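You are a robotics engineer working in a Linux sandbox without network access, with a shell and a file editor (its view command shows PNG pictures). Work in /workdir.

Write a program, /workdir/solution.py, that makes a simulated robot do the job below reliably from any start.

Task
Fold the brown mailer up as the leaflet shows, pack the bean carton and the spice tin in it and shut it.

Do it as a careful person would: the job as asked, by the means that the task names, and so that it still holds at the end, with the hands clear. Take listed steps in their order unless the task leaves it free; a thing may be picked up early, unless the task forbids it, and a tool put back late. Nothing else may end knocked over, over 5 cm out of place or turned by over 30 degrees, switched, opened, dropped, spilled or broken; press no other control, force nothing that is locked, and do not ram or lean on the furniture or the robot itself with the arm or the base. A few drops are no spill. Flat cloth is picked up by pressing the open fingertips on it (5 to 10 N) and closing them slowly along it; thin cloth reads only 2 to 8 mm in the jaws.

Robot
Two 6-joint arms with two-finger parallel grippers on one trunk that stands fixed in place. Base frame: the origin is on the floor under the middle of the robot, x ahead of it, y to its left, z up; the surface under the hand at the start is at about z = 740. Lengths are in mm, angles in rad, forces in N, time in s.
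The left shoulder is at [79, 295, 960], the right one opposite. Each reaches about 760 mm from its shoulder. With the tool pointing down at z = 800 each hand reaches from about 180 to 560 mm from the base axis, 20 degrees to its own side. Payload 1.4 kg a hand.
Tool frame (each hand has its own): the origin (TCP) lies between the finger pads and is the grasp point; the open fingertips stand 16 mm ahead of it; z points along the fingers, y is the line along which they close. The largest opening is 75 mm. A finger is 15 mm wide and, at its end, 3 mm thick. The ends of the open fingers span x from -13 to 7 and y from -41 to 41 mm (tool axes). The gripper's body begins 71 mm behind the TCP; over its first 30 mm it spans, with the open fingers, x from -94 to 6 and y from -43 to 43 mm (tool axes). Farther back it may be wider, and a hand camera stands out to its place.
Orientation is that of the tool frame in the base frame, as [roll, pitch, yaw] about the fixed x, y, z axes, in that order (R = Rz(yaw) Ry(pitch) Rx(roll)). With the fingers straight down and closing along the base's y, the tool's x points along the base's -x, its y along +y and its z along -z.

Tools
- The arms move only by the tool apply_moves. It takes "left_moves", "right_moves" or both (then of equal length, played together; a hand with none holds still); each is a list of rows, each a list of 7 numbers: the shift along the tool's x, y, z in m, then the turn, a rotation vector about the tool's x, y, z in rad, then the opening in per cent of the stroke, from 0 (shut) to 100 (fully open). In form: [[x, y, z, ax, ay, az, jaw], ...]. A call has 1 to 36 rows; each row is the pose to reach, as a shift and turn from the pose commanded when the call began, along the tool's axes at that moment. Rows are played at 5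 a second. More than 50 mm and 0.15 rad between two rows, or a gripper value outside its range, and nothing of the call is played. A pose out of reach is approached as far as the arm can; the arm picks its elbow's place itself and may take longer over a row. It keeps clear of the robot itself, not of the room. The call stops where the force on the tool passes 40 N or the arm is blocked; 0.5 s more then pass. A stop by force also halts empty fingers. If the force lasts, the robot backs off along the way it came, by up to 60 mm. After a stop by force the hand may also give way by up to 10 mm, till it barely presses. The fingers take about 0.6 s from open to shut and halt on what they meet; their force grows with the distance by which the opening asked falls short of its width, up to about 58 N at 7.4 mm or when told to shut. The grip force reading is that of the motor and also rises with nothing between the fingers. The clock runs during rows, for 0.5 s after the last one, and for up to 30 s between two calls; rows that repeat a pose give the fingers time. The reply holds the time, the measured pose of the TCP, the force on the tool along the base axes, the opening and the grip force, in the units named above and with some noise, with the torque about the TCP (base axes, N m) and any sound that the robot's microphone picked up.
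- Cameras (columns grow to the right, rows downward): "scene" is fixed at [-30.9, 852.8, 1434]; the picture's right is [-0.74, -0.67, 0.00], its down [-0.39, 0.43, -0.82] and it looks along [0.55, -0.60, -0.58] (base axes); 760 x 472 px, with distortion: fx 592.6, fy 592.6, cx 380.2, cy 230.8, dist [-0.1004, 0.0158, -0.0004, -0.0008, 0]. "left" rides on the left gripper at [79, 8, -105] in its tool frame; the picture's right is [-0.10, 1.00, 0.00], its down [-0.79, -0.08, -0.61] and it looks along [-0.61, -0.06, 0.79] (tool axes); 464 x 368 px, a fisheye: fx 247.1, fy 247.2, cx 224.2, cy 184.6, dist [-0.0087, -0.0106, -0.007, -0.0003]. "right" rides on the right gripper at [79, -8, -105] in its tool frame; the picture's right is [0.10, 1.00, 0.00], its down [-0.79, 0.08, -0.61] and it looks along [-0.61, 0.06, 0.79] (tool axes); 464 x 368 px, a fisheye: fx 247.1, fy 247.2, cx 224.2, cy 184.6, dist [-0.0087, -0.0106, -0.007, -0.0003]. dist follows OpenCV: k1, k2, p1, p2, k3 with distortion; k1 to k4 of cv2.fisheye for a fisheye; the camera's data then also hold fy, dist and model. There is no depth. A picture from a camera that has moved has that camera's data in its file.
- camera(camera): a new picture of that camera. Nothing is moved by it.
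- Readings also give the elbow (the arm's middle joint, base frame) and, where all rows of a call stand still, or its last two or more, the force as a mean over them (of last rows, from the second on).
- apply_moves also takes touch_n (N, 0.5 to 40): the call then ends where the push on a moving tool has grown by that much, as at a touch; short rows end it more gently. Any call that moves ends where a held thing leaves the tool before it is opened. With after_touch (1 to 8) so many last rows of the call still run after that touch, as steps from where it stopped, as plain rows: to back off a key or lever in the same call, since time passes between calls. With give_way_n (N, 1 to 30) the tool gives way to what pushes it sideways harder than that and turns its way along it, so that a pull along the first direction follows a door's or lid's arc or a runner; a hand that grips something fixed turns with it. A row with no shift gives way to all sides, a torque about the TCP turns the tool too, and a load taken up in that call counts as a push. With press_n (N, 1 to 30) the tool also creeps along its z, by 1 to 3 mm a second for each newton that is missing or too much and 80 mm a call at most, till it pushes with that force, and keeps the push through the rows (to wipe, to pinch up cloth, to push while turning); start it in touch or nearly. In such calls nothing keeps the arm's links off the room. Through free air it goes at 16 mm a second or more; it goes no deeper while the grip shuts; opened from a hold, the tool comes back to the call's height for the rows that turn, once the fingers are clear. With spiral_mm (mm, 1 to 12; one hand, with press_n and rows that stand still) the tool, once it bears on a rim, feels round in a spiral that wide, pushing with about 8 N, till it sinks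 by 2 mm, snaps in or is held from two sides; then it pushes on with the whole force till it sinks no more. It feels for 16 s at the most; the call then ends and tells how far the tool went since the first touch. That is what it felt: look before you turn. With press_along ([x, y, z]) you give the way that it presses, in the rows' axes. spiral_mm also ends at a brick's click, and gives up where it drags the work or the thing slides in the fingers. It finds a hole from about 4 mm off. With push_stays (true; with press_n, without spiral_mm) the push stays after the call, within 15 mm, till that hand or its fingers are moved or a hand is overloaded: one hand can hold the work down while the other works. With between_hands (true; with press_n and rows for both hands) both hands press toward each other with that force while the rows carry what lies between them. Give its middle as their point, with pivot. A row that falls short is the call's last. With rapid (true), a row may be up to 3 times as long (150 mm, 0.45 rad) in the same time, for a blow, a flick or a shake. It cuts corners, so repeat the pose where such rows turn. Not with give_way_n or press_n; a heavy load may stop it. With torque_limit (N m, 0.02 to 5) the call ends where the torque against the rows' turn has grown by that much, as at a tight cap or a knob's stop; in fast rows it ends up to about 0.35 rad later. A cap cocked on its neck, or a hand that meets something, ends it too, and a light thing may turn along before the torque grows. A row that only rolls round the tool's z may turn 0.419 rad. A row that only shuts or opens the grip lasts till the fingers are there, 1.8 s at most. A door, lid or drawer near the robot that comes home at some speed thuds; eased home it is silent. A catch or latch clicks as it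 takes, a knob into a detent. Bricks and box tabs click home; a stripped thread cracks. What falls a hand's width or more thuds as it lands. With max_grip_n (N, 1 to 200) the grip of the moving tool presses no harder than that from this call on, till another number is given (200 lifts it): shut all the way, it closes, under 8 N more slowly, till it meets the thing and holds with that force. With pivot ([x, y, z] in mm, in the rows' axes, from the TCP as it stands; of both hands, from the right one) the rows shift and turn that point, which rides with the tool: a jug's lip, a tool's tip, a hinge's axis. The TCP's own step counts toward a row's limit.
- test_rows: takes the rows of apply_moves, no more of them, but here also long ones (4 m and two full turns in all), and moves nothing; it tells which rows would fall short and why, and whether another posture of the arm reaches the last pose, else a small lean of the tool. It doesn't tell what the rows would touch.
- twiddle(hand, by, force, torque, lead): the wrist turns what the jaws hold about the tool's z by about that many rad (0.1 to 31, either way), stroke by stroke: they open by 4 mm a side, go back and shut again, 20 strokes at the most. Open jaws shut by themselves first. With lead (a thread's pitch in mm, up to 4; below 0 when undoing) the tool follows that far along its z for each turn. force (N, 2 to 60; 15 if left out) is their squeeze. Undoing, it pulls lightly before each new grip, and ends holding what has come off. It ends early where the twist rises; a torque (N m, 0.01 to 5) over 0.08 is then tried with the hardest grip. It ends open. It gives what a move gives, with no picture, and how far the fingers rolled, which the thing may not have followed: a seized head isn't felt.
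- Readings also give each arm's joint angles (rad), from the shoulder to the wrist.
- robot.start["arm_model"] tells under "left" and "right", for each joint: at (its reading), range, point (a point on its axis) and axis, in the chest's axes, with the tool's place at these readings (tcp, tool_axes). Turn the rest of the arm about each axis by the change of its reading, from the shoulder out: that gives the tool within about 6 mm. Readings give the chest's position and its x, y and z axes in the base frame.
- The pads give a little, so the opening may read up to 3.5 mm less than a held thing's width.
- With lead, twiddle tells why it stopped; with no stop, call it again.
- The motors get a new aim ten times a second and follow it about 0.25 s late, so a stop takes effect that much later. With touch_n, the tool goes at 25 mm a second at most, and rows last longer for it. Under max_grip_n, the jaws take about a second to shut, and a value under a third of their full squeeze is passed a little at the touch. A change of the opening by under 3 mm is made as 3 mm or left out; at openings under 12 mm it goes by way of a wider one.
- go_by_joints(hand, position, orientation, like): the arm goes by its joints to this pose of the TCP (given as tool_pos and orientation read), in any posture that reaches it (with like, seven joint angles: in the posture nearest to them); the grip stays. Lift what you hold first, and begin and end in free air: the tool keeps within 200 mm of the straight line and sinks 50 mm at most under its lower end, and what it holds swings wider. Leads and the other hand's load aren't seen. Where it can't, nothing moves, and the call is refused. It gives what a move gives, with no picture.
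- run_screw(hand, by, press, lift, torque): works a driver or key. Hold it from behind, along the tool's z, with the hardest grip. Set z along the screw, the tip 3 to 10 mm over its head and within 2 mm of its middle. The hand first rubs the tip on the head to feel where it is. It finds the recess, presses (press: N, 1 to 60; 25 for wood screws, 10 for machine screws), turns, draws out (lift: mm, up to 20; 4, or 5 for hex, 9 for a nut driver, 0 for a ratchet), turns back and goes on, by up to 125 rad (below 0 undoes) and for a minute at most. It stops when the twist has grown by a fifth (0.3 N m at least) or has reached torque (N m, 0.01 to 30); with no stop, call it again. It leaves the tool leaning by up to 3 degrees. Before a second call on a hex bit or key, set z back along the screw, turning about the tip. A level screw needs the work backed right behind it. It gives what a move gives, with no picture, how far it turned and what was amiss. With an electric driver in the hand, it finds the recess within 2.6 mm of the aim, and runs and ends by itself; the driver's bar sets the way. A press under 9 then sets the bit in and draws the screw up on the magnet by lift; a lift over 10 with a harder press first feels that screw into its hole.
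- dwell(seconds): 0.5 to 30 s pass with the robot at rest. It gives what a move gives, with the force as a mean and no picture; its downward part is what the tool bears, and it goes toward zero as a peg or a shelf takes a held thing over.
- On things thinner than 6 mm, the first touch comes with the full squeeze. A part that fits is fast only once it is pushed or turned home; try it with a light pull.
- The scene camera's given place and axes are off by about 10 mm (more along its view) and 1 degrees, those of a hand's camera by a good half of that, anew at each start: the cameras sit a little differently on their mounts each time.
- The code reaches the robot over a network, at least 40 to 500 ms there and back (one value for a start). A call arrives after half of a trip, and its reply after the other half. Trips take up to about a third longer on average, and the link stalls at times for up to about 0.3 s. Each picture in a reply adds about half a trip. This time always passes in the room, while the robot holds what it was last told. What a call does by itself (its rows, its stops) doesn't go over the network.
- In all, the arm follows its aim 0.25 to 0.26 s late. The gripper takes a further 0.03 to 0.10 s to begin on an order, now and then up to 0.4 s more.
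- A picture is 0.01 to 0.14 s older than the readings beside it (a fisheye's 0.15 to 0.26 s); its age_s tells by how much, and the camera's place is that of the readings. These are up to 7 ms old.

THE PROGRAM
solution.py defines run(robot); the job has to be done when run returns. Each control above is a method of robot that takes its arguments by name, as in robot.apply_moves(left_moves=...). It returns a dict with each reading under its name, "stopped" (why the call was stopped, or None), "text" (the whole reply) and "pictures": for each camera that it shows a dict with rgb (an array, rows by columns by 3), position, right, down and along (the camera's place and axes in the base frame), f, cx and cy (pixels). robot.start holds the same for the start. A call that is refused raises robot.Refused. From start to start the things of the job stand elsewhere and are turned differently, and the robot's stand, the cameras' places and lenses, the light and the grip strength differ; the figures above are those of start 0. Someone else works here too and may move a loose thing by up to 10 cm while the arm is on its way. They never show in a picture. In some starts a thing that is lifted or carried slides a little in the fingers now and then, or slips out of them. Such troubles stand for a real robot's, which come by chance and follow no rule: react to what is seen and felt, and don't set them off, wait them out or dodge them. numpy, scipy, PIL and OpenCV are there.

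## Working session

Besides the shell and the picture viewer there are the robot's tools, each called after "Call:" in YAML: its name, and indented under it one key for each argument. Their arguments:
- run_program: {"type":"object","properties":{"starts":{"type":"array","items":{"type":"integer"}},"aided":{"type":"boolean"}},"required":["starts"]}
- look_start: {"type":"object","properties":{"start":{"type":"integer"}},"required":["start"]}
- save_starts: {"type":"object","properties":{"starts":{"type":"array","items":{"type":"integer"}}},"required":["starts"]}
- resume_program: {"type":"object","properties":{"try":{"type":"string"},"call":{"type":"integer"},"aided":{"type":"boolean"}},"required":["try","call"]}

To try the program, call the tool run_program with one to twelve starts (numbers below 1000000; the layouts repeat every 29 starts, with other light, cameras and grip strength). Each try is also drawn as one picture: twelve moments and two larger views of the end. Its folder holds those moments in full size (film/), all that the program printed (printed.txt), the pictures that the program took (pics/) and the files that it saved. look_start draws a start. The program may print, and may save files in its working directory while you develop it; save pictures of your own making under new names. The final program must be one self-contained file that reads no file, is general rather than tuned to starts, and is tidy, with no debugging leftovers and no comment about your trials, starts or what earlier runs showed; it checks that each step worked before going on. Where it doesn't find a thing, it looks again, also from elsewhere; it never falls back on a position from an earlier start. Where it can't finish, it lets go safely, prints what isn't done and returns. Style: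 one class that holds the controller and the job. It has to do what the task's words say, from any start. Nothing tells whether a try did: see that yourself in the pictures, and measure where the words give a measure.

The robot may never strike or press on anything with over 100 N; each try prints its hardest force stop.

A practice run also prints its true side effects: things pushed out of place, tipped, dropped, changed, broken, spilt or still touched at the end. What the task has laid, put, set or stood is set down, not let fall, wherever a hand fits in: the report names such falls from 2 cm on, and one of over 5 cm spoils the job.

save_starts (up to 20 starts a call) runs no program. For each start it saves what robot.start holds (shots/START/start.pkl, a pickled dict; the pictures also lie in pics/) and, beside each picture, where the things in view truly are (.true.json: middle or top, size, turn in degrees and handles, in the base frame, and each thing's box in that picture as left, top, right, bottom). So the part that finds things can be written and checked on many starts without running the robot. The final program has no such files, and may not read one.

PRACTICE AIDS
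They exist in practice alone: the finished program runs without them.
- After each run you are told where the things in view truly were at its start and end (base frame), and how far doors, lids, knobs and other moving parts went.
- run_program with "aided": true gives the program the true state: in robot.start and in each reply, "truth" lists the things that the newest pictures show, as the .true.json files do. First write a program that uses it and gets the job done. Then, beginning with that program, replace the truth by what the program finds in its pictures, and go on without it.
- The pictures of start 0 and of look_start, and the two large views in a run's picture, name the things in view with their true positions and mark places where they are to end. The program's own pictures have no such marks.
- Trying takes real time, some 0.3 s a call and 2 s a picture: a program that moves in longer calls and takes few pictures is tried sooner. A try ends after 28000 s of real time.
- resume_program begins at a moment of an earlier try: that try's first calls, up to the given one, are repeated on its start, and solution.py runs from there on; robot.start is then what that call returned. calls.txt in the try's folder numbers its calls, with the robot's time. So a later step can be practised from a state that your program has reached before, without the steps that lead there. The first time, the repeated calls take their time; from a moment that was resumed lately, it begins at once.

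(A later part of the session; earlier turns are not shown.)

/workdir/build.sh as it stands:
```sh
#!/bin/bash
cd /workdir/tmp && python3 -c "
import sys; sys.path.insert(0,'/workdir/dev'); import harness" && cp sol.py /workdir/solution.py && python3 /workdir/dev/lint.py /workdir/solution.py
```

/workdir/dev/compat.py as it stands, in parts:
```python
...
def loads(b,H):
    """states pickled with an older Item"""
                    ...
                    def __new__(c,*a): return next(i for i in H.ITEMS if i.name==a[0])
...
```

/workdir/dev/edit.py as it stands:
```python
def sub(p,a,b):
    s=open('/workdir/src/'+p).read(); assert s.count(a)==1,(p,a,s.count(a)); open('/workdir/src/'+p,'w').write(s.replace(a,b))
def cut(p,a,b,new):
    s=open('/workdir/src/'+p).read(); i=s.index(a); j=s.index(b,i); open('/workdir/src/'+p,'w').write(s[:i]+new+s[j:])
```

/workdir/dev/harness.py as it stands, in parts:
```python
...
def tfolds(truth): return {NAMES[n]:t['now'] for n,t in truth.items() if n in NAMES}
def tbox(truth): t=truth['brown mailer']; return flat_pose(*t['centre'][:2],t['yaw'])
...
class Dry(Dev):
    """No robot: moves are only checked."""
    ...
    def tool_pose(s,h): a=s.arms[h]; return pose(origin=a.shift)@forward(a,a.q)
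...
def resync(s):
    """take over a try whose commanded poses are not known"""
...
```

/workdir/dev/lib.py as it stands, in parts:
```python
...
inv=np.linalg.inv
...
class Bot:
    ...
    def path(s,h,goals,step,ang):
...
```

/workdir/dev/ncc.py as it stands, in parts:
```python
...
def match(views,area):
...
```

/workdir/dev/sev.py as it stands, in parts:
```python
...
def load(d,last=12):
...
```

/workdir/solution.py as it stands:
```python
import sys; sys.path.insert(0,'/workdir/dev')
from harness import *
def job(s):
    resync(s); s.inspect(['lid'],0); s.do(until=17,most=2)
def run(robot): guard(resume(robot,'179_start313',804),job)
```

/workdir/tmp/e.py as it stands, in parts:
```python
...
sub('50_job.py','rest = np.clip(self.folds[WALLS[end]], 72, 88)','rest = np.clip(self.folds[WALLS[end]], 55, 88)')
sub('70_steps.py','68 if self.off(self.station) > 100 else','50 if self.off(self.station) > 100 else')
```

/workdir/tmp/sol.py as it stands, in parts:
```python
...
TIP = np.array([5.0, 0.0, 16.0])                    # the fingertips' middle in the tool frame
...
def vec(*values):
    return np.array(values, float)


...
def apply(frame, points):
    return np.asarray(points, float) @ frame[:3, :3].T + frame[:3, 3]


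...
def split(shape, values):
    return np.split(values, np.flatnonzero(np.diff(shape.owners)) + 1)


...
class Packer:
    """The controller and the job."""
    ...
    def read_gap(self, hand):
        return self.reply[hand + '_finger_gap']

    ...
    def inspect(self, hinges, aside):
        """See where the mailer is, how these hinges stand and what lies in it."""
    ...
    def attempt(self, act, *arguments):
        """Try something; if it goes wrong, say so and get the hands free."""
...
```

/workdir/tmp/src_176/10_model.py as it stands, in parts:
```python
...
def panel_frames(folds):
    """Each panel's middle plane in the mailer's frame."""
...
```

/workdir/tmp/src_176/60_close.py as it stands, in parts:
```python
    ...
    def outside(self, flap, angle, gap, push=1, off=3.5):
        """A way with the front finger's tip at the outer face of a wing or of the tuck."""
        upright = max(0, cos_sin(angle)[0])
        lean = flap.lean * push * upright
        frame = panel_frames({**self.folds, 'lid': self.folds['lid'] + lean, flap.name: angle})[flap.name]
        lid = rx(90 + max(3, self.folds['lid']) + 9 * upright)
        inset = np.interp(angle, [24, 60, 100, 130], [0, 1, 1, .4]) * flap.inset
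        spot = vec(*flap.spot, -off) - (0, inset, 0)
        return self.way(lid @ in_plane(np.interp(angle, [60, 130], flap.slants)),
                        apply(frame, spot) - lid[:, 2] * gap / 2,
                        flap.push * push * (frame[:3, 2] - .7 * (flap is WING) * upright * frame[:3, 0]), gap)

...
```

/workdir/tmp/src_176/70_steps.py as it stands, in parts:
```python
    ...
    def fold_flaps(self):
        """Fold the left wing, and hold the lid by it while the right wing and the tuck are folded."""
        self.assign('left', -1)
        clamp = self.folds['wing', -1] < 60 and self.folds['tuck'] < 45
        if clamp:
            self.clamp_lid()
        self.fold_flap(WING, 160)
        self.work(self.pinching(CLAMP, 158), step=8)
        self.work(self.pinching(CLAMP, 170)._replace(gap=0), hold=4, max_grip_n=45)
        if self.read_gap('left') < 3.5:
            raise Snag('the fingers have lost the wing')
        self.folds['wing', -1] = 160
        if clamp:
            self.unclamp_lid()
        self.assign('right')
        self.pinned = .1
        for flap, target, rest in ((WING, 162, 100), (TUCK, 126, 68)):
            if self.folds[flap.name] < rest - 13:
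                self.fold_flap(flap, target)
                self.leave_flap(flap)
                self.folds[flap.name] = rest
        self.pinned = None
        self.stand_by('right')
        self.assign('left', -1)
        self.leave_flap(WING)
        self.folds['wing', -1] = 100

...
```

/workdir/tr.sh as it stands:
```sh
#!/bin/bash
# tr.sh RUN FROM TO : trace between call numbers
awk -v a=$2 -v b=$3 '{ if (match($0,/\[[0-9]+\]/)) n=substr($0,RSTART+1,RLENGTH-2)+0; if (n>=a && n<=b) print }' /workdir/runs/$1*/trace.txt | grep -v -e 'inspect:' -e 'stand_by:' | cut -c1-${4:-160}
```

```bash
cd /workdir; ./tr.sh 180_start313 820 940 170 | grep -v view_mailer
```

```text
[825] track | 
   seen off (0 -2 -0.5) lid 5/4 ton tin
== 16 fold the flaps of the lid [825]
[826] clamp_lid:1799 r(-181 50 199.4) F(1 -3 0) g49.9/0 | 
[827] clamp_lid:1800 r(-74 53 139.0) F(0 0 1) g49.9/0 | 
[828] clamp_lid:1801 r(-72 56 141.7) F(-0 -1 1) g2.1/59 | 416 -2 741 -91 
[829] fold_flap:1774 l(176 76 149.9) F(-0 -3 -0) | 416 -2 742 -91 
[830] fold_flap:1775 l(135 80 121.3) F(1 -1 2) | 
[831] fold_flap:1778 l(132 45 119.4) F(3 5 -0) | 413 -2 742 -90 wingL=23
[832] fold_flap:1778 l(123 31 118.8) F(2 4 -2) g7.8/0 | 412 -2 741 -89 wingL=47
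[833] fold_flap:1778 l(111 33 118.9) F(2 -2 -0) g36.8/0 | 411 -1 742 -89 wingL=73
[834] fold_flap:1778 l(98 42 119.8) F(2 -2 2) g61.6/0 | 412 -1 742 -90 wingL=92
[835] fold_flap:1778 l(81 47 119.5) F(2 -2 1) g61.6/0 | 413 -2 742 -90 wingL=116
[836] fold_flap:1778 l(73 52 120.7) F(1 -1 1) g61.6/1 | 413 -2 742 -91 wingL=129
[837] fold_flap:1780 l(67 39 116.6) F(2 3 -1) g35.2/1 | 414 -2 742 -91 wingL=134
[838] fold_flap:1780 l(59 44 117.8) F(2 -3 1) g25.5/1 | 413 -3 742 -91 wingL=151
[839] fold_flap:1780 l(54 47 117.2) F(2 -4 1) g17.9/0 | wingL=162
[840] fold_flaps:2037 l(72 50 131.8) F(-1 -1 -2) g8.1/2 | 413 -2 742 -91 wingL=170
[841] fold_flaps:2038 l(70 50 130.7) F(1 -5 0) g5.3/55 | 413 -3 741 -91 wingL=172
[842] unclamp_lid:1808 r(-74 55 141.9) F(0 0 1) g2.1/59 | 
[843] unclamp_lid:1809 r(-75 55 139.6) F(-0 1 1) g49.7/0 | 414 -3 741 -90 
[844] unclamp_lid:1810 r(-179 54 200.6) F(0 1 -2) g49.7/0 | 414 -4 741 -90 
[845] fold_flap:1774 r(174 74 148.8) F(0 -0 2) | 
[846] fold_flap:1775 r(134 80 120.8) F(0 1 1) | 
[847] fold_flap:1778 r(130 43 120.0) F(1 4 0) | 413 -5 741 -91 wingR=33
[848] fold_flap:1778 r(122 30 119.1) F(2 3 -1) g7.8/0 | 412 -6 742 -91 wingR=55
[849] fold_flap:1778 r(112 33 119.0) F(2 -3 -1) g37.5/0 | 411 -5 742 -91 wingR=74
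[850] fold_flap:1778 r(98 42 120.5) F(3 -2 1) g61.6/0 | 411 -5 741 -91 wingR=91 lid=3
[851] fold_flap:1778 r(79 47 121.7) F(1 -1 2) g61.6/0 | 412 -5 742 -90 wingR=113
[852] fold_flap:1778 r(72 50 120.8) F(2 -3 2) g61.9/0 | 412 -6 742 -90 wingR=122
[853] fold_flap:1780 r(68 43 117.9) F(3 3 -0) g35.9/1 | 413 -4 742 -89 wingR=129
[854] fold_flap:1780 r(59 49 117.0) F(3 -2 0) g24.8/1 | 414 -2 741 -90 wingR=148
[855] fold_flap:1780 r(54 54 116.2) F(2 -3 1) g16.1/1 | 416 -2 742 -90 wingR=162
[856] leave_flap:1784 r(71 51 119.7) F(-0 -0 -2) g56.1/0 | 416 -3 742 -89 wingR=123
[857] leave_flap:1785 r(122 56 123.3) F(-1 1 -2) g62.1/0 | 416 -3 741 -89 wingR=87
[858] leave_flap:1786 r(180 53 163.8) F(1 -0 -1) g62.1/0 | 
[859] fold_flap:1774 r(66 61 266.5) F(1 -3 -1) | 
[860] fold_flap:1775 r(32 70 232.9) F(-0 1 2) | 416 -4 741 -89 
[861] fold_flap:1778 r(33 31 228.0) F(0 6 0) | 419 -4 742 -91 lid=7 tuck=22
[862] fold_flap:1778 r(34 15 213.3) F(1 3 5) g7.6/0 | 418 -3 742 -93 tuck=51
[863] fold_flap:1778 r(34 17 197.3) F(1 -2 2) g37.0/0 | 416 -5 742 -91 tuck=80
[864] fold_flap:1778 r(39 37 183.3) F(1 -4 -1) g62.1/0 | 416 -5 742 -90 lid=5 tuck=39
[865] fold_flap:1778 r(38 51 171.8) F(0 1 1) g62.1/0 | 415 -6 741 -90 
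[866] fold_flap:1778 r(37 57 163.7) F(1 -0 1) g62.1/0 | tuck=36
  [867] ['stopped in row 6 (right hand): the held thing left the tool; the commanded pose is now the measured one']
[867] fold_flap:1780 r(31 59 171.9) F(3 5 9) g37.7/10 | 415 -3 742 -92 tuck=21
[868] fold_flap:1780 r(30 56 170.4) F(5 4 6) g38.6/15 | 415 -2 741 -92 
[869] fold_flap:1780 r(30 55 170.4) F(5 3 6) g38.6/16 | 
[870] leave_flap:1784 r(35 49 162.7) F(1 -3 -0) g55.7/0 | 415 -4 741 -90 lid=3 tuck=32
[871] leave_flap:1785 r(31 52 215.4) F(0 0 -2) g61.6/0 | 416 -4 742 -90 
[872] leave_flap:1786 r(78 48 266.4) F(-1 1 -2) g61.6/0 | 416 -4 742 -89 
[874] leave_flap:1784 l(70 50 120.0) F(1 0 1) g56.4/0 | 417 -5 741 -90 wingL=126
[875] leave_flap:1785 l(123 56 123.8) F(-1 0 -2) g62.1/0 | wingL=104
[876] leave_flap:1786 l(180 53 162.6) F(-0 -1 -1) g62.1/0 | 
[894] track | 
   seen off (1 -2 0.0) wingR 87/87 lid 3/3 tuck 33/32 wingL 105/104 ton tin
== 16 fold the flaps of the lid [894]
[895] fold_flap:1774 l(166 44 149.1) F(0 -3 -0) g37.0/0 | 
[896] fold_flap:1775 l(125 46 120.2) F(0 0 1) g37.0/0 | 
[897] fold_flap:1778 l(82 47 119.3) F(2 0 2) g61.6/1 | wingL=111
[898] fold_flap:1778 l(75 50 118.5) F(-0 -0 1) g61.6/0 | wingL=122
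[899] fold_flap:1780 l(67 43 118.0) F(1 3 -1) g35.2/0 | 417 -8 741 -90 wingL=130
[900] fold_flap:1780 l(58 47 119.3) F(1 -3 1) g27.4/0 | 417 -15 741 -90 wingL=140
[901] fold_flap:1780 l(53 52 119.3) F(1 -3 2) g15.9/0 | 418 -20 741 -90 wingL=156
[902] fold_flaps:2037 l(74 54 128.7) F(-2 0 -3) g10.3/1 | 419 -3 744 -86 tilt 1 lid=1 wingL=164
[903] fold_flaps:2038 l(73 54 128.8) F(1 -1 0) g5.8/60 | 419 -4 742 -86 wingL=172
[904] fold_flap:1774 r(65 37 265.9) F(0 -1 1) g3.5/0 | 
[905] fold_flap:1775 r(31 43 230.2) F(0 0 2) g3.5/0 | tuck=34
[906] fold_flap:1778 r(31 33 215.9) F(0 2 2) g18.4/0 | 419 -4 742 -87 tuck=58
[907] fold_flap:1778 r(28 37 202.5) F(1 -4 2) g48.8/0 | lid=3 tuck=78
[908] fold_flap:1778 r(29 43 186.1) F(0 -2 4) g61.6/0 | 419 -4 741 -87 tuck=94
[909] fold_flap:1778 r(34 48 166.7) F(-1 -2 3) g61.9/1 | 418 -5 742 -87 tuck=116
[910] fold_flap:1780 r(29 42 166.4) F(3 4 6) g39.8/4 | 420 -3 742 -87 tuck=123
[911] fold_flap:1780 r(29 42 166.4) F(4 5 6) g39.8/4 | 
[912] fold_flap:1780 r(29 42 166.4) F(4 4 5) g39.8/4 | 
[913] leave_flap:1784 r(31 45 165.3) F(0 -5 2) g55.9/1 | 419 -4 742 -87 tuck=118
[914] leave_flap:1785 r(30 55 216.0) F(0 1 -1) g61.6/0 | 420 -4 742 -87 tuck=70
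[915] leave_flap:1786 r(79 53 266.8) F(0 1 -1) g61.6/0 | 
[917] leave_flap:1784 l(70 52 119.4) F(1 -0 1) g56.6/0 | 421 -5 741 -87 wingL=129
[918] leave_flap:1785 l(123 59 124.8) F(1 2 -1) g61.6/0 | wingL=104
[919] leave_flap:1786 l(182 56 162.9) F(-0 0 -1) g61.6/0 | 
[937] track | 
   seen off (1 -1 -0.6) wingR 87/86 lid 3/2 tuck 68/70 wingL 106/104 ton tin
[937] end | 421 -5 741 -87 bearR=90 outerR=90 topR=89 innerR=90 back=90 wingR=86 fearR=90 lid=2 front=90 bearL=90 tuck=70 outerL=90 wingL=104 fearL=90 topL=88 innerL=91
```

```bash
cd /workdir; grep -n "tuck" src/10_model.py; cat > tmp/tm.py <<'E'
import sys,pickle,glob,os,re
sys.path.insert(0,'/workdir/dev'); os.chdir('/workdir/tmp')
from harness import *
import compat,harness
for d in sorted(sum((glob.glob('/workdir/runs/%s_*'%r) for r in sys.argv[1:]),[])):
    st=pickle.load(open(d+'/states.pkl','rb')); L=open(d+'/trace.txt').read().split('\n')
    ns=[(int(m[1]),l) for l in L for m in [re.match(r'\[(\d+)\] fold_flap:\d+ r\(([-\d]+) ([-\d]+) ([-\d.]+)',l)] if m and abs(int(m[2]))<45 and float(m[4])>150]
    o=[]
    for n,l in ns:
        if n not in st: continue
        s=Dry.__new__(Dry); s.__dict__.update(compat.loads(st[n],harness))
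        T=Packer.tool_pose(s,'right'); g=s.read_gap('right'); f=tfolds(s.truth); B=s.toff@tbox(s.truth)
        F=B@panel_frames({**s.folds,**f})['tuck']
        tips=[apply(T,TIP+vec(0,k*g/2,0)) for k in (1,-1)]; p=min(tips,key=lambda t:t[0])
        x,y,z=apply(inv(F),p)
        o.append('%3.0f:%2.0f/%2.0f'%(f['tuck'],310.5-y,z))
    print(os.path.basename(d)[-3:],' '.join(o[:8]),'|',' '.join(o[10:18]))
E
python3 tmp/tm.py 174 176 179 180
```

```text
22:        'tuck': ('lid', 249.3, [(86, 249.3), (86, 292), (81, 304), (69, 310.5)])}
95:    """Fingers that straddle the lid or the tuck from above, slanting in from its right side."""
101:TUCKED = 120            # bent less, the tuck misses the box; bent much more, it no longer holds the lid
117:TUCK = Flap('tuck', (30, 294), 10, (45, 45), 6.5, 6)
198  -1:17/-22  18:18/-0  40:21/-0  71:21/-2  90:11/-1 113:17/-0 122:18/ 1 127:17/-2 | 
199  -1:15/-24  21:18/-7  54:19/-7  81: 8/-5  40:36/34  40:55/35  36:69/34  24:76/21 |  32:18/-13  56:22/-8  76:19/-6  93:19/-3 117:16/ 1 128:20/-1 128:19/-2 128:19/-1
200  -1:19/-25  17:19/-6  32:24/-6  71:27/-5  92:25/-3 111:25/ 0 126:24/ 1 130:21/-1 | 
201  -1:15/-22  18:18/-2  45:20/-1  68:19/-1  86:16/-1 107:21/ 0 120:21/ 0 123:18/-2 | 
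202   1:18/-21  19:18/-2  45:22/-2  74:18/-2  89:11/ 0 105:11/ 2 120:20/ 0 120:19/ 0 | 
203  -1:18/-21  21:19/-4  48:23/-4  77:17/-3  91:11/-1 105:12/ 1 120:18/ 2 123:20/ 0 | 
204  -1:23/-22  20:22/-5  44:24/-3  79:14/-1  92:11/ 0 105:18/ 3 111:17/ 4 118:22/ 1 | 
205  -0:18/-25  20:17/-5  49:23/-6  78:18/-4  93:13/-2 110:21/ 0 125:21/ 1 128:19/-1 | 
206  -0:19/-24  19:16/-0  45:21/-2  76:18/-2  92:15/-2 110:18/ 0 123:18/ 0 126:18/-3 | 
207  -1:18/-20  21:18/-2  47:20/-1  72:15/ 1  87:10/ 2 102:12/ 3 115:18/ 4 121:18/ 1 | 
209  -0:17/-21  20:18/-4  45:23/-4  75:17/-2  90:11/ 1 105:13/ 3 121:22/ 2 121:21/ 1 | 
210  -1:18/-21  20:17/-3  46:20/-3  76:14/-2  90: 7/-1 105: 7/ 1 117:14/ 1 125:19/-1 | 
212   1:22/-22  21:21/-6  48:24/-5  83:10/-5  41:35/39  41:55/39  37:67/38  24:72/24 |  34:20/-11  57:22/-8  79:19/-5  94:19/-2 119:15/ 0 128:19/-2 128:19/-2 128:19/-2
213   0:20/-24  21:17/-3  47:22/-4  78:17/-5  94:13/-3 114:16/-1 125:17/-0 130:19/-4 | 
214  -0:19/-23  20:18/-5  47:22/-5  77:16/-3  90:12/-3 106:13/-0 117:18/ 1 125:20/-2 | 
215  -1:18/-24  20:20/-5  47:24/-4  76:18/-3  88:13/-1 107:19/ 1 118:19/ 3 124:19/ 0 | 
216  -1:22/-25  20:23/-4  46:26/-4  79:19/-2  93:11/-0 112:17/ 1 122:18/ 2 126:17/-1 | 
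217   1:18/-23  20:16/-3  48:21/-4  77:16/-4  90:11/-2 108:20/-0 119:20/ 1 124:20/-2 | 
219  -1:17/-24  20:19/-2  47:21/-2  76:18/-2  92:12/-0 110:20/ 1 123:19/ 1 126:16/-2 | 
220   0:19/-24  16:18/ 3  39:19/ 4  64:16/ 6  74:26/ 7  95:26/ 8 109:24/ 8 113:17/ 6 | 
221  -0:20/-23  19:18/ 1  45:21/-1  72:18/ 0  88:12/ 2 107:19/ 2 119:20/ 2 122:17/ 0 | 
222  -1:16/-23  18:16/-2  45:21/-4  74:17/-1  88:12/-0 104:13/ 2 118:21/ 2 123:21/ 0 | 
223  -1:19/-24  18:19/-3  43:22/-3  70:20/-3  90:14/-1 108:20/ 1 121:20/ 1 125:18/-2 | 
224  -1:18/-20  18:20/-2  46:21/-1  73:16/-0  86: 9/ 2 102:11/ 3 115:17/ 3 122:18/ 0 | 
313  -0:22/-22  22:20/-4  47:25/-5  81:15/-4  95: 8/-2 112:15/ 0 120:15/ 1 129:17/-1 | 
313  -1:18/-20  22:18/-5  51:22/-6  80:12/-4  39:35/36  39:55/35  36:67/37  21:77/14 |  34:17/-9  58:19/-6  78:16/-5  94:17/-2 116:15/ 1 123:20/-2 123:20/-2 123:20/-2
```

```bash
cd /workdir; cp -r src tmp/src_177; python3 - <<'E'
import sys; sys.path.insert(0,'dev')
from edit import *
sub('60_close.py',"inset = np.interp(angle, [24, 60, 100, 130], [0, 1, 1, .4]) * flap.inset\n","inset = np.interp(angle, [24, 60, 84, 130], [0, 1, 1, .3]) * flap.inset * (1 + .9 * push)\n")
sub('70_steps.py',"""        for flap, target, rest in ((WING, 162, 100), (TUCK, 126, 68)):
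            if self.folds[flap.name] < rest - 13:
""","""        for flap, target, rest in ((WING, 162, 94), (TUCK, 126, 68)):
            if self.folds[flap.name] < rest - 13:
""")
E
diff -r src tmp/src_177
cat > tmp/job.py <<'E'
def job(s):
    resync(s); s.inspect(['lid'],0); s.do(most=6)
E
./mk.sh 179_start313 804
```

```text
diff -r src/60_close.py tmp/src_177/60_close.py
178c178
<         inset = np.interp(angle, [24, 60, 84, 130], [0, 1, 1, .3]) * flap.inset * (1 + .9 * push)
---
>         inset = np.interp(angle, [24, 60, 100, 130], [0, 1, 1, .4]) * flap.inset
diff -r src/70_steps.py tmp/src_177/70_steps.py
148c148
<         for flap, target, rest in ((WING, 162, 94), (TUCK, 126, 68)):
---
>         for flap, target, rest in ((WING, 162, 100), (TUCK, 126, 68)):
```

Call:
resume_program:
  try: "178_start313"
  call: 812
  aided: true

```text
start 313: the program ran to its end; ended at 1690 s after 164 calls; force stops 0; side effects: none; picture: runs/181_start313/film.png
truly, at the start (base frame, mm): brown mailer middle [366.0, -16.0, 741.0], turned -141.0 degrees; bean carton middle [372.0, 425.0, 751.0], turned 151.0 degrees; brown mailer inside top [369.0, -19.0, 743.0], turned -141.0 degrees; spice tin middle [383.0, -421.0, 749.0], turned -23.0 degrees; brown mailer right back ear middle [327.0, -170.0, 741.0], turned to 0.0 degrees (shut 90.0, open 0.0); brown mailer right outer wall middle [260.0, -103.0, 741.0], turned to 0.0 degrees (shut 90.0, open 0.0); brown mailer right wall top middle [231.0, -127.0, 741.0], turned to 0.0 degrees (shut 90.0, open 0.0); brown mailer right inner wall middle [203.0, -150.0, 741.0], turned to 0.0 degrees (shut 90.0, open 0.0); brown mailer back wall middle [427.0, -90.0, 741.0], turned to -0.0 degrees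 (shut 90.0, open 0.0); brown mailer right lid wing middle [396.0, -237.0, 741.0], turned to 0.0 degrees (shut 90.0, open 0.0); brown mailer right front ear middle [208.0, -24.0, 741.0], turned to -0.0 degrees (shut 90.0, open 0.0); brown mailer lid middle [486.0, -162.0, 741.0], turned to -0.0 degrees (shut 90.0, open 0.0); brown mailer front wall middle [306.0, 58.0, 741.0], turned to 0.0 degrees (shut 90.0, open 0.0); brown mailer left back ear middle [525.0, -8.0, 741.0], turned to 0.0 degrees (shut 90.0, open 0.0); brown mailer tuck flap middle [544.0, -232.0, 741.0], turned to -0.0 degrees (shut 90.0, open 0.0); brown mailer left outer wall middle [473.0, 71.0, 741.0], turned to 0.0 degrees (shut 90.0, open 0.0)
truly, at the end (base frame, mm): brown mailer right wall top middle [425.0, -105.0, 810.0], turned to 89.0 degrees (shut 90.0, open 0.0); brown mailer right lid wing middle [425.0, -97.0, 782.0], turned to 89.1 degrees (shut 90.0, open 0.0); brown mailer right outer wall middle [425.0, -108.0, 776.0], turned to 89.6 degrees (shut 90.0, open 0.0); brown mailer right inner wall middle [424.0, -101.0, 776.0], turned to 90.4 degrees (shut 90.0, open 0.0); brown mailer lid middle [422.0, -5.0, 807.0], turned to 91.1 degrees (shut 90.0, open 0.0); brown mailer left wall top middle [418.0, 96.0, 810.0], turned to 88.0 degrees (shut 90.0, open 0.0); brown mailer front wall middle [360.0, -6.0, 775.0], turned to 89.2 degrees (shut 90.0, open 0.0); brown mailer left outer wall middle [418.0, 99.0, 776.0], turned to 89.6 degrees (shut 90.0, open 0.0); brown mailer left inner wall middle [418.0, 92.0, 776.0], turned to 91.4 degrees (shut 90.0, open 0.0); brown mailer left lid wing middle [419.0, 88.0, 782.0], turned to 89.3 degrees (shut 90.0, open 0.0)
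truly, parts that move: brown mailer right back ear turns from 90 (shut) to 0 (open) degrees: 0 at the start, 0 to 0 on the way, 0 at the end; brown mailer right outer wall turns from 90 (shut) to 0 (open) degrees: 0 at the start, 0 to 89.6 on the way, 89.6 at the end; brown mailer right wall top turns from 90 (shut) to 0 (open) degrees: 0 at the start, 0 to 89 on the way, 89 at the end; brown mailer right inner wall turns from 90 (shut) to 0 (open) degrees: 0 at the start, 0 to 90.4 on the way, 90.4 at the end; brown mailer back wall turns from 90 (shut) to 0 (open) degrees: -0 at the start, -0 to 91.1 on the way, 91.1 at the end; brown mailer right lid wing turns from 90 (shut) to 0 (open) degrees: 0 at the start, -0.2 to 160.7 on the way, 89.1 at the end; brown mailer right front ear turns from 90 (shut) to 0 (open) degrees: -0 at the start, -0 to 89.5 on the way, 89.5 at the end; brown mailer lid turns from 90 (shut) to 0 (open) degrees: -0 at the start, -0 to 91.1 on the way, 91.1 at the end
[968] end | 421 -5 741 -88 bearR=90 outerR=90 topR=89 innerR=90 back=91 wingR=89 fearR=90 lid=91 front=89 bearL=90 tuck=88 outerL=90 wingL=89 fearL=90 topL=88 innerL=91
16:825 17:894 18:919
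```

```bash
cd /workdir; python3 tmp/tm.py 181; ./tr.sh 181_start313 858 900 170 | grep -v view_mailer; grep -e "^==" -e "seen off" runs/181_start313/trace.txt
```

```text
313  -1:18/-20  21:17/-5  55:22/-6  85:13/-3  93:12/-2 105:13/-1 118:18/ 1 126:20/-2 | 
[858] leave_flap:1786 r(180 52 163.7) F(-1 0 -1) g62.1/0 | 
[859] fold_flap:1774 r(66 62 267.7) F(1 -2 0) | 
[860] fold_flap:1775 r(32 71 233.0) F(1 0 1) | 
[861] fold_flap:1778 r(33 31 229.1) F(-0 9 1) | 420 -3 743 -92 tilt 1 lid=7 tuck=21
[862] fold_flap:1778 r(33 15 210.7) F(2 2 5) g7.6/0 | 419 -1 742 -93 tilt 1 tuck=55
[863] fold_flap:1778 r(34 20 193.1) F(1 -3 2) g37.3/0 | 416 -4 742 -90 lid=5 tuck=85
[864] fold_flap:1778 r(35 36 184.6) F(-0 -5 1) g62.6/2 | 418 -4 742 -89 tuck=93
[865] fold_flap:1778 r(36 41 174.9) F(0 -3 4) g62.6/2 | 418 -5 742 -88 tuck=105
[866] fold_flap:1778 r(35 51 167.5) F(-1 -2 3) g62.6/1 | tuck=118
[867] fold_flap:1780 r(30 41 164.7) F(2 5 3) g39.1/2 | 419 -4 742 -88 tuck=126
[868] fold_flap:1780 r(30 41 164.7) F(2 5 3) g39.1/2 | 419 -4 741 -88 
[869] fold_flap:1780 r(30 41 164.7) F(2 4 2) g39.1/2 | 
[870] leave_flap:1784 r(33 47 166.4) F(0 -4 2) g56.4/1 | tuck=119
[871] leave_flap:1785 r(31 55 218.5) F(0 -0 -2) g62.3/0 | tuck=72
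[872] leave_flap:1786 r(78 49 268.4) F(0 0 -2) g62.3/0 | 419 -4 742 -88 
[874] leave_flap:1784 l(70 50 119.3) F(1 1 0) g55.9/0 | 420 -5 741 -88 lid=3 wingL=126
[875] leave_flap:1785 l(123 56 124.3) F(-0 1 -2) g62.1/0 | wingL=104
[876] leave_flap:1786 l(181 53 162.9) F(0 0 -2) g62.1/0 | 
[894] track | 
   seen off (2 -1 -0.8) wingR 85/85 lid 4/3 tuck 70/72 wingL 106/104 ton tin
== 17 set the wings square [894]
[895] spread_wings:1840 l(-171 -6 138.2) F(1 2 -1) g49.9/0 | 
[896] spread_wings:1840 r(172 -4 136.6) F(-0 -0 2) g49.9/0 | 
[897] spread_wings:1841 l(-83 34 114.6) F(-2 -2 2) g49.9/0 r(83 33 114.1) F(2 -2 1) g49.9/0 | 
[898] spread_wings:1843 l(-94 30 115.7) F(1 2 -2) g49.9/0 r(94 30 114.8) F(-1 2 -1) g49.9/0 | wingL=101
[899] spread_wings:1843 l(-100 29 115.8) F(1 2 -2) g49.9/0 r(100 30 115.1) F(-2 2 -2) g49.9/0 | wingL=95
[900] spread_wings:1843 l(-105 29 116.2) F(1 1 -2) g49.9/0 r(105 29 115.7) F(-1 2 -2) g49.9/0 | wingL=89
   seen off (1 -2 -0.6) lid 5/4 ton tin
== 16 fold the flaps of the lid [825]
   seen off (2 -1 -0.8) wingR 85/85 lid 4/3 tuck 70/72 wingL 106/104 ton tin
== 17 set the wings square [894]
   seen off (2 -1 -0.8) wingR 86/85 lid 4/3 tuck 70/71 wingL 91/89 ton tin
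== 18 shut the lid [919]
   seen off (1 -1 -0.6) wingR 89/89 lid 91/91 tuck 88/88 wingL 89/89 ton tin
```

```bash
cd /workdir; python3 - <<'E'
import sys; sys.path.insert(0,'dev')
from edit import *
sub('60_close.py',"inset = np.interp(angle, [24, 60, 84, 130], [0, 1, 1, .3]) * flap.inset * (1 + .9 * push)\n","inset = flap.inset * (np.interp(angle, [24, 60, 100, 130], [0, 1, 1, .4])\n                              + push * np.interp(angle, [36, 48, 84, 120], [0, 1.8, 1.8, 0]))\n")
sub('60_close.py','''"""A way with the front finger's tip at the outer face of a wing or of the tuck."""''','''"""A way with the front finger's tip at the outer face of a wing or of the tuck.

        A tip that pushes the tuck creeps toward its edge as the fingers open, so it aims farther in.
        """''')
E
cat > tmp/job.py <<'E'
def job(s):
    resync(s); s.inspect(['lid'],0); s.attempt(s.fold_flaps)
E
./mk.sh 179_start313 804
```

```text
(no output)
```

Call:
resume_program:
  try: "178_start313"
  call: 812
  aided: true

```text
start 313: the program ran to its end; ended at 1511 s after 72 calls; force stops 0; side effects: none; picture: runs/182_start313/film.png
truly, at the start (base frame, mm): brown mailer middle [366.0, -16.0, 741.0], turned -141.0 degrees; bean carton middle [372.0, 425.0, 751.0], turned 151.0 degrees; brown mailer inside top [369.0, -19.0, 743.0], turned -141.0 degrees; spice tin middle [383.0, -421.0, 749.0], turned -23.0 degrees; brown mailer right back ear middle [327.0, -170.0, 741.0], turned to 0.0 degrees (shut 90.0, open 0.0); brown mailer right outer wall middle [260.0, -103.0, 741.0], turned to 0.0 degrees (shut 90.0, open 0.0); brown mailer right wall top middle [231.0, -127.0, 741.0], turned to 0.0 degrees (shut 90.0, open 0.0); brown mailer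 right inner wall middle [203.0, -150.0, 741.0], turned to 0.0 degrees (shut 90.0, open 0.0); brown mailer back wall middle [427.0, -90.0, 741.0], turned to -0.0 degrees (shut 90.0, open 0.0); brown mailer right lid wing middle [396.0, -237.0, 741.0], turned to 0.0 degrees (shut 90.0, open 0.0); brown mailer right front ear middle [208.0, -24.0, 741.0], turned to -0.0 degrees (shut 90.0, open 0.0); brown mailer lid middle [486.0, -162.0, 741.0], turned to -0.0 degrees (shut 90.0, open 0.0); brown mailer front wall middle [306.0, 58.0, 741.0], turned to 0.0 degrees (shut 90.0, open 0.0); brown mailer left back ear middle [525.0, -8.0, 741.0], turned to 0.0 degrees (shut 90.0, open 0.0); brown mailer tuck flap middle [544.0, -232.0, 741.0], turned to -0.0 degrees (shut 90.0, open 0.0); brown mailer left outer wall middle [473.0, 71.0, 741.0], turned to 0.0 degrees (shut 90.0, open 0.0)
truly, at the end (base frame, mm): brown mailer middle [421.0, -4.0, 741.0], turned -88.0 degrees; bean carton middle [437.0, 25.0, 754.0], turned 91.0 degrees; brown mailer inside top [425.0, -4.0, 743.0], turned -88.0 degrees; spice tin middle [420.0, -59.0, 752.0], turned 2.0 degrees; brown mailer left lid wing middle [453.0, 83.0, 869.0], turned to 103.6 degrees (shut 90.0, open 0.0); brown mailer left wall top middle [419.0, 97.0, 810.0], turned to 88.1 degrees (shut 90.0, open 0.0); brown mailer left outer wall middle [419.0, 100.0, 776.0], turned to 89.6 degrees (shut 90.0, open 0.0); brown mailer left inner wall middle [419.0, 93.0, 776.0], turned to 91.3 degrees (shut 90.0, open 0.0); brown mailer tuck flap middle [447.0, -3.0, 937.0], turned to 72.2 degrees (shut 90.0, open 0.0); brown mailer lid middle [480.0, -2.0, 869.0], turned to 3.4 degrees (shut 90.0, open 0.0); brown mailer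 back wall middle [483.0, -2.0, 776.0], turned to 89.7 degrees (shut 90.0, open 0.0); brown mailer front wall middle [360.0, -5.0, 775.0], turned to 89.5 degrees (shut 90.0, open 0.0); brown mailer right lid wing middle [457.0, -97.0, 869.0], turned to 84.4 degrees (shut 90.0, open 0.0); brown mailer right wall top middle [424.0, -104.0, 810.0], turned to 89.0 degrees (shut 90.0, open 0.0); brown mailer right outer wall middle [424.0, -107.0, 776.0], turned to 89.6 degrees (shut 90.0, open 0.0); brown mailer right inner wall middle [424.0, -100.0, 776.0], turned to 90.4 degrees (shut 90.0, open 0.0)
truly, parts that move: brown mailer right back ear turns from 90 (shut) to 0 (open) degrees: 0 at the start, 0 to 0 on the way, 0 at the end; brown mailer right outer wall turns from 90 (shut) to 0 (open) degrees: 0 at the start, 0 to 89.6 on the way, 89.6 at the end; brown mailer right wall top turns from 90 (shut) to 0 (open) degrees: 0 at the start, 0 to 89 on the way, 89 at the end; brown mailer right inner wall turns from 90 (shut) to 0 (open) degrees: 0 at the start, 0 to 90.4 on the way, 90.4 at the end; brown mailer back wall turns from 90 (shut) to 0 (open) degrees: -0 at the start, -0 to 90.5 on the way, 89.7 at the end; brown mailer right lid wing turns from 90 (shut) to 0 (open) degrees: 0 at the start, -0.2 to 159.5 on the way, 84.4 at the end; brown mailer right front ear turns from 90 (shut) to 0 (open) degrees: -0 at the start, -0 to -0 on the way, -0 at the end; brown mailer lid turns from 90 (shut) to 0 (open) degrees: -0 at the start, -0 to 8.1 on the way, 3.4 at the end
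[876] end | 421 -4 741 -88 bearR=90 outerR=90 topR=89 innerR=90 back=90 wingR=84 fearR=90 lid=3 front=90 bearL=90 tuck=72 outerL=90 wingL=104 fearL=90 topL=88 innerL=91
16:804
```

```bash
cd /workdir; python3 tmp/tm.py 182; ./tr.sh 182_start313 858 900 170 | grep -v view_mailer
```

```text
313  -1:19/-20  21:18/-5  51:21/-6  87:24/-3  94:21/-2 108:22/-1 120:20/-0 127:20/-2 | 
[858] leave_flap:1790 r(181 54 163.7) F(0 0 -2) g62.1/0 | 416 -2 742 -89 
[859] fold_flap:1778 r(67 64 268.6) F(0 -1 1) | 
[860] fold_flap:1779 r(32 71 232.0) F(1 -0 0) | 
[861] fold_flap:1782 r(33 32 228.6) F(3 6 1) | 421 -2 742 -92 tilt 1 lid=7 tuck=21
[862] fold_flap:1782 r(33 15 213.8) F(1 3 4) g7.6/0 | 418 -2 742 -93 tuck=51
[863] fold_flap:1782 r(32 30 191.5) F(1 -4 3) g36.8/0 | 415 -4 742 -91 lid=5 tuck=87
[864] fold_flap:1782 r(33 46 185.4) F(0 -6 2) g62.6/1 | 417 -4 742 -89 tuck=94
[865] fold_flap:1782 r(34 49 176.7) F(-0 -1 3) g62.6/1 | 417 -4 741 -88 tuck=108
[866] fold_flap:1782 r(34 51 168.5) F(-0 0 3) g62.6/1 | tuck=120
[867] fold_flap:1784 r(30 40 164.4) F(2 5 3) g39.6/2 | 417 -3 742 -89 tuck=127
[868] fold_flap:1784 r(30 41 164.6) F(2 5 2) g39.6/2 | 
[869] fold_flap:1784 r(30 41 164.5) F(2 4 2) g39.6/2 | 
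[870] leave_flap:1788 r(31 47 166.7) F(1 -4 2) g55.7/0 | 418 -3 741 -88 tuck=119
[871] leave_flap:1789 r(30 55 217.8) F(-1 1 -2) g61.6/0 | 421 -3 742 -88 tuck=72
[872] leave_flap:1790 r(79 49 268.0) F(-1 0 -0) g61.6/0 | 
[874] leave_flap:1788 l(69 51 120.8) F(1 -0 1) g56.1/0 | 421 -4 741 -88 lid=4 wingL=127
[875] leave_flap:1789 l(124 56 122.3) F(1 0 -2) g61.9/0 | wingL=104
[876] leave_flap:1790 l(181 51 163.3) F(0 -0 -2) g61.9/0 | 
[876] end | 421 -4 741 -88 bearR=90 outerR=90 topR=89 innerR=90 back=90 wingR=84 fearR=90 lid=3 front=90 bearL=90 tuck=72 outerL=90 wingL=104 fearL=90 topL=88 innerL=91
```

```bash
cd /workdir; ./build.sh; diff solution.py tmp/solution_177.py; cp solution.py tmp/solution_183.py; cp -r src tmp/src_183; python3 -c "import ast;ast.parse(open('solution.py').read())"
```

```text
unused top []
unused def __init__
undefined set()
attrs set, never read set()
long [] lines 2158
1749,1752c1749
<         """A way with the front finger's tip at the outer face of a wing or of the tuck.
< 
<         A tip that pushes the tuck creeps toward its edge as the fingers open, so it aims farther in.
<         """
---
>         """A way with the front finger's tip at the outer face of a wing or of the tuck."""
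1757,1758c1754
<         inset = flap.inset * (np.interp(angle, [24, 60, 100, 130], [0, 1, 1, .4])
<                               + push * np.interp(angle, [36, 48, 84, 120], [0, 1.8, 1.8, 0]))
---
>         inset = np.interp(angle, [24, 60, 100, 130], [0, 1, 1, .4]) * flap.inset
2050c2046
<         for flap, target, rest in ((WING, 162, 94), (TUCK, 126, 68)):
---
>         for flap, target, rest in ((WING, 162, 100), (TUCK, 126, 68)):
```

Call:
run_program:
  starts: [324,325,326,327,328,329,330,331,332,333,334,342]
  aided: false

```text
start 324: the program ran to its end; ended at 1650 s after 948 calls; force stops 0; side effects: none; picture: runs/183_start324/film.png
truly, at the start (base frame, mm): brown mailer middle [339.0, -140.0, 741.0], turned -113.0 degrees; bean carton middle [251.0, 302.0, 751.0], turned 144.0 degrees; brown mailer inside top [342.0, -142.0, 743.0], turned -113.0 degrees; spice tin middle [360.0, -519.0, 749.0], turned -138.0 degrees; brown mailer left front ear middle [303.0, 14.0, 741.0], turned to -0.0 degrees (shut 90.0, open 0.0); brown mailer left outer wall middle [393.0, -14.0, 741.0], turned to 0.0 degrees (shut 90.0, open 0.0); brown mailer front wall middle [251.0, -102.0, 741.0], turned to 0.0 degrees (shut 90.0, open 0.0); brown mailer left wall top middle [408.0, 21.0, 741.0], turned to 0.0 degrees (shut 90.0, open 0.0); brown mailer left inner wall middle [422.0, 54.0, 741.0], turned to 0.0 degrees (shut 90.0, open 0.0); brown mailer left back ear middle [476.0, -60.0, 741.0], turned to 0.0 degrees (shut 90.0, open 0.0); brown mailer right front ear middle [202.0, -220.0, 741.0], turned to -0.0 degrees (shut 90.0, open 0.0); brown mailer back wall middle [427.0, -178.0, 741.0], turned to -0.0 degrees (shut 90.0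, open 0.0); brown mailer right inner wall middle [255.0, -334.0, 741.0], turned to 0.0 degrees (shut 90.0, open 0.0); brown mailer right outer wall middle [284.0, -266.0, 741.0], turned to 0.0 degrees (shut 90.0, open 0.0); brown mailer right wall top middle [270.0, -301.0, 741.0], turned to 0.0 degrees (shut 90.0, open 0.0); brown mailer left lid wing middle [560.0, -107.0, 741.0], turned to 0.0 degrees (shut 90.0, open 0.0)
truly, at the end (base frame, mm): brown mailer right wall top middle [431.0, -104.0, 809.0], turned to 90.9 degrees (shut 90.0, open 0.0); brown mailer left wall top middle [423.0, 97.0, 810.0], turned to 88.4 degrees (shut 90.0, open 0.0); brown mailer left outer wall middle [423.0, 100.0, 776.0], turned to 89.6 degrees (shut 90.0, open 0.0); brown mailer right outer wall middle [431.0, -107.0, 776.0], turned to 89.6 degrees (shut 90.0, open 0.0); brown mailer right lid wing middle [431.0, -96.0, 782.0], turned to 89.1 degrees (shut 90.0, open 0.0); brown mailer right inner wall middle [431.0, -100.0, 776.0], turned to 88.5 degrees (shut 90.0, open 0.0); brown mailer left inner wall middle [423.0, 93.0, 776.0], turned to 91.0 degrees (shut 90.0, open 0.0); brown mailer left lid wing middle [424.0, 89.0, 782.0], turned to 89.1 degrees (shut 90.0, open 0.0); leaflet middle [658.0, 260.0, 873.0], turned -89.0 degrees; brown mailer front wall middle [365.0, -6.0, 775.0], turned to 89.2 degrees (shut 90.0, open 0.0); brown mailer lid middle [427.0, -4.0, 807.0], turned to 91.1 degrees (shut 90.0, open 0.0)
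truly, parts that move: brown mailer left front ear turns from 90 (shut) to 0 (open) degrees: -0 at the start, -66.7 to 152.4 on the way, 89.5 at the end; brown mailer left outer wall turns from 90 (shut) to 0 (open) degrees: 0 at the start, 0 to 90.5 on the way, 89.6 at the end; brown mailer front wall turns from 90 (shut) to 0 (open) degrees: 0 at the start, 0 to 157.8 on the way, 89.2 at the end; brown mailer left wall top turns from 90 (shut) to 0 (open) degrees: 0 at the start, 0 to 91.8 on the way, 88.4 at the end; brown mailer left inner wall turns from 90 (shut) to 0 (open) degrees: 0 at the start, -1.3 to 111 on the way, 91 at the end; brown mailer left back ear turns from 90 (shut) to 0 (open) degrees: 0 at the start, -27.3 to 167.5 on the way, 89.6 at the end; brown mailer right front ear turns from 90 (shut) to 0 (open) degrees: -0 at the start, -66.7 to 146.9 on the way, 89.5 at the end; brown mailer back wall turns from 90 (shut) to 0 (open) degrees: -0 at the start, -0 to 148.8 on the way, 91.1 at the end

start 325: the program ran to its end; ended at 1774 s after 957 calls; force stops 0; side effects: none; picture: runs/183_start325/film.png
truly, at the start (base frame, mm): brown mailer middle [379.0, -6.0, 741.0], turned -115.0 degrees; bean carton middle [376.0, 330.0, 751.0], turned 113.0 degrees; brown mailer inside top [383.0, -8.0, 743.0], turned -115.0 degrees; spice tin middle [373.0, -347.0, 749.0], turned -134.0 degrees; brown mailer right outer wall middle [321.0, -130.0, 741.0], turned to 0.0 degrees (shut 90.0, open 0.0); brown mailer left front ear middle [348.0, 150.0, 741.0], turned to -0.0 degrees (shut 90.0, open 0.0); brown mailer right wall top middle [305.0, -164.0, 741.0], turned to 0.0 degrees (shut 90.0, open 0.0); brown mailer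 front wall middle [293.0, 35.0, 741.0], turned to 0.0 degrees (shut 90.0, open 0.0); brown mailer right front ear middle [240.0, -81.0, 741.0], turned to -0.0 degrees (shut 90.0, open 0.0); brown mailer right inner wall middle [289.0, -198.0, 741.0], turned to 0.0 degrees (shut 90.0, open 0.0); brown mailer right back ear middle [410.0, -161.0, 741.0], turned to 0.0 degrees (shut 90.0, open 0.0); brown mailer left outer wall middle [437.0, 119.0, 741.0], turned to 0.0 degrees (shut 90.0, open 0.0); brown mailer left wall top middle [453.0, 152.0, 741.0], turned to 0.0 degrees (shut 90.0, open 0.0); brown mailer back wall middle [466.0, -47.0, 741.0], turned to -0.0 degrees (shut 90.0, open 0.0); brown mailer left inner wall middle [469.0, 186.0, 741.0], turned to 0.0 degrees (shut 90.0, open 0.0); brown mailer right lid wing middle [501.0, -193.0, 741.0], turned to 0.0 degrees (shut 90.0, open 0.0)
truly, at the end (base frame, mm): brown mailer right wall top middle [434.0, -104.0, 810.0], turned to 89.0 degrees (shut 90.0, open 0.0); brown mailer left wall top middle [426.0, 96.0, 810.0], turned to 87.5 degrees (shut 90.0, open 0.0); brown mailer right outer wall middle [434.0, -107.0, 776.0], turned to 89.6 degrees (shut 90.0, open 0.0); brown mailer left outer wall middle [426.0, 100.0, 776.0], turned to 89.6 degrees (shut 90.0, open 0.0); brown mailer right inner wall middle [434.0, -100.0, 776.0], turned to 90.4 degrees (shut 90.0, open 0.0); brown mailer right lid wing middle [434.0, -96.0, 782.0], turned to 89.1 degrees (shut 90.0, open 0.0); brown mailer left inner wall middle [426.0, 93.0, 776.0], turned to 91.9 degrees (shut 90.0, open 0.0); brown mailer left lid wing middle [427.0, 89.0, 782.0], turned to 89.2 degrees (shut 90.0, open 0.0); brown mailer front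 wall middle [368.0, -6.0, 775.0], turned to 89.2 degrees (shut 90.0, open 0.0); brown mailer lid middle [430.0, -4.0, 807.0], turned to 91.1 degrees (shut 90.0, open 0.0)
truly, parts that move: brown mailer right outer wall turns from 90 (shut) to 0 (open) degrees: 0 at the start, 0 to 90.4 on the way, 89.6 at the end; brown mailer left front ear turns from 90 (shut) to 0 (open) degrees: -0 at the start, -65.5 to 149.7 on the way, 89.5 at the end; brown mailer right wall top turns from 90 (shut) to 0 (open) degrees: 0 at the start, -0.2 to 99.8 on the way, 89 at the end; brown mailer front wall turns from 90 (shut) to 0 (open) degrees: 0 at the start, 0 to 157.5 on the way, 89.2 at the end; brown mailer right front ear turns from 90 (shut) to 0 (open) degrees: -0 at the start, -65.5 to 147.7 on the way, 89.5 at the end; brown mailer right inner wall turns from 90 (shut) to 0 (open) degrees: 0 at the start, -1.2 to 109.4 on the way, 90.4 at the end; brown mailer right back ear turns from 90 (shut) to 0 (open) degrees: 0 at the start, -24.7 to 167.9 on the way, 89.6 at the end; brown mailer left outer wall turns from 90 (shut) to 0 (open) degrees: 0 at the start, 0 to 90.4 on the way, 89.6 at the end

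start 326: the program ran to its end; ended at 2198 s after 1041 calls; force stops 0; side effects: none; picture: runs/183_start326/film.png
truly, at the start (base frame, mm): brown mailer middle [434.0, -118.0, 741.0], turned 38.0 degrees; bean carton middle [415.0, 255.0, 751.0], turned -23.0 degrees; brown mailer inside top [432.0, -114.0, 743.0], turned 38.0 degrees; spice tin middle [481.0, -424.0, 749.0], turned 86.0 degrees; brown mailer left front ear middle [392.0, -270.0, 741.0], turned to -0.0 degrees (shut 90.0, open 0.0); brown mailer left outer wall middle [326.0, -202.0, 741.0], turned to 0.0 degrees (shut 90.0, open 0.0); brown mailer left wall top middle [296.0, -225.0, 741.0], turned to 0.0 degrees (shut 90.0, open 0.0); brown mailer left inner wall middle [267.0, -248.0, 741.0], turned to 0.0 degrees (shut 90.0, open 0.0); brown mailer lid middle [318.0, 32.0, 741.0], turned to -0.0 degrees (shut 90.0, open 0.0); brown mailer front wall middle [493.0, -193.0, 741.0], turned to 0.0 degrees (shut 90.0, open 0.0); brown mailer tuck flap middle [262.0, 103.0, 741.0], turned to -0.0 degrees (shut 90.0, open 0.0); brown mailer left lid wing middle [225.0, -40.0, 741.0], turned to 0.0 degrees (shut 90.0, open 0.0); brown mailer left back ear middle [276.0, -122.0, 741.0], turned to 0.0 degrees (shut 90.0, open 0.0); brown mailer back wall middle [375.0, -42.0, 741.0], turned to -0.0 degrees (shut 90.0, open 0.0); brown mailer right lid wing middle [410.0, 104.0, 741.0], turned to 0.0 degrees (shut 90.0, open 0.0); brown mailer right back ear middle [477.0, 35.0, 741.0], turned to 0.0 degrees (shut 90.0, open 0.0)
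truly, at the end (base frame, mm): brown mailer right wall top middle [427.0, -108.0, 810.0], turned to 88.7 degrees (shut 90.0, open 0.0); brown mailer left wall top middle [423.0, 92.0, 810.0], turned to 87.9 degrees (shut 90.0, open 0.0); brown mailer right outer wall middle [427.0, -111.0, 776.0], turned to 89.6 degrees (shut 90.0, open 0.0); brown mailer right lid wing middle [428.0, -100.0, 782.0], turned to 89.1 degrees (shut 90.0, open 0.0); brown mailer right inner wall middle [427.0, -104.0, 776.0], turned to 90.7 degrees (shut 90.0, open 0.0); brown mailer left front ear middle [389.0, 91.0, 775.0], turned to 89.5 degrees (shut 90.0, open 0.0); brown mailer left outer wall middle [423.0, 96.0, 776.0], turned to 89.6 degrees (shut 90.0, open 0.0); brown mailer left inner wall middle [423.0, 88.0, 776.0], turned to 91.5 degrees (shut 90.0, open 0.0); brown mailer left lid wing middle [424.0, 84.0, 782.0], turned to 90.4 degrees (shut 90.0, open 0.0); brown mailer front wall middle [363.0, -9.0, 775.0], turned to 89.2 degrees (shut 90.0, open 0.0); brown mailer lid middle [426.0, -8.0, 807.0], turned to 91.1 degrees (shut 90.0, open 0.0); brown mailer tuck flap middle [366.0, -9.0, 774.0], turned to 88.5 degrees (shut 90.0, open 0.0)
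truly, parts that move: brown mailer left front ear turns from 90 (shut) to 0 (open) degrees: -0 at the start, -59.8 to 148.9 on the way, 89.5 at the end; brown mailer left outer wall turns from 90 (shut) to 0 (open) degrees: 0 at the start, 0 to 90.4 on the way, 89.6 at the end; brown mailer left wall top turns from 90 (shut) to 0 (open) degrees: 0 at the start, 0 to 92.9 on the way, 87.9 at the end; brown mailer left inner wall turns from 90 (shut) to 0 (open) degrees: 0 at the start, -1.2 to 110.5 on the way, 91.5 at the end; brown mailer lid turns from 90 (shut) to 0 (open) degrees: -0 at the start, -29.3 to 91.1 on the way, 91.1 at the end; brown mailer front wall turns from 90 (shut) to 0 (open) degrees: 0 at the start, 0 to 155.7 on the way, 89.2 at the end; brown mailer tuck flap turns from 90 (shut) to 0 (open) degrees: -0 at the start, -1.4 to 122.1 on the way, 88.5 at the end; brown mailer left lid wing turns from 90 (shut) to 0 (open) degrees: 0 at the start, 0 to 172 on the way, 90.4 at the end
Trouble: the spice tin has slipped from the fingers

start 327: the program ran to its end; ended at 1663 s after 979 calls; force stops 0; side effects: none; picture: runs/183_start327/film.png
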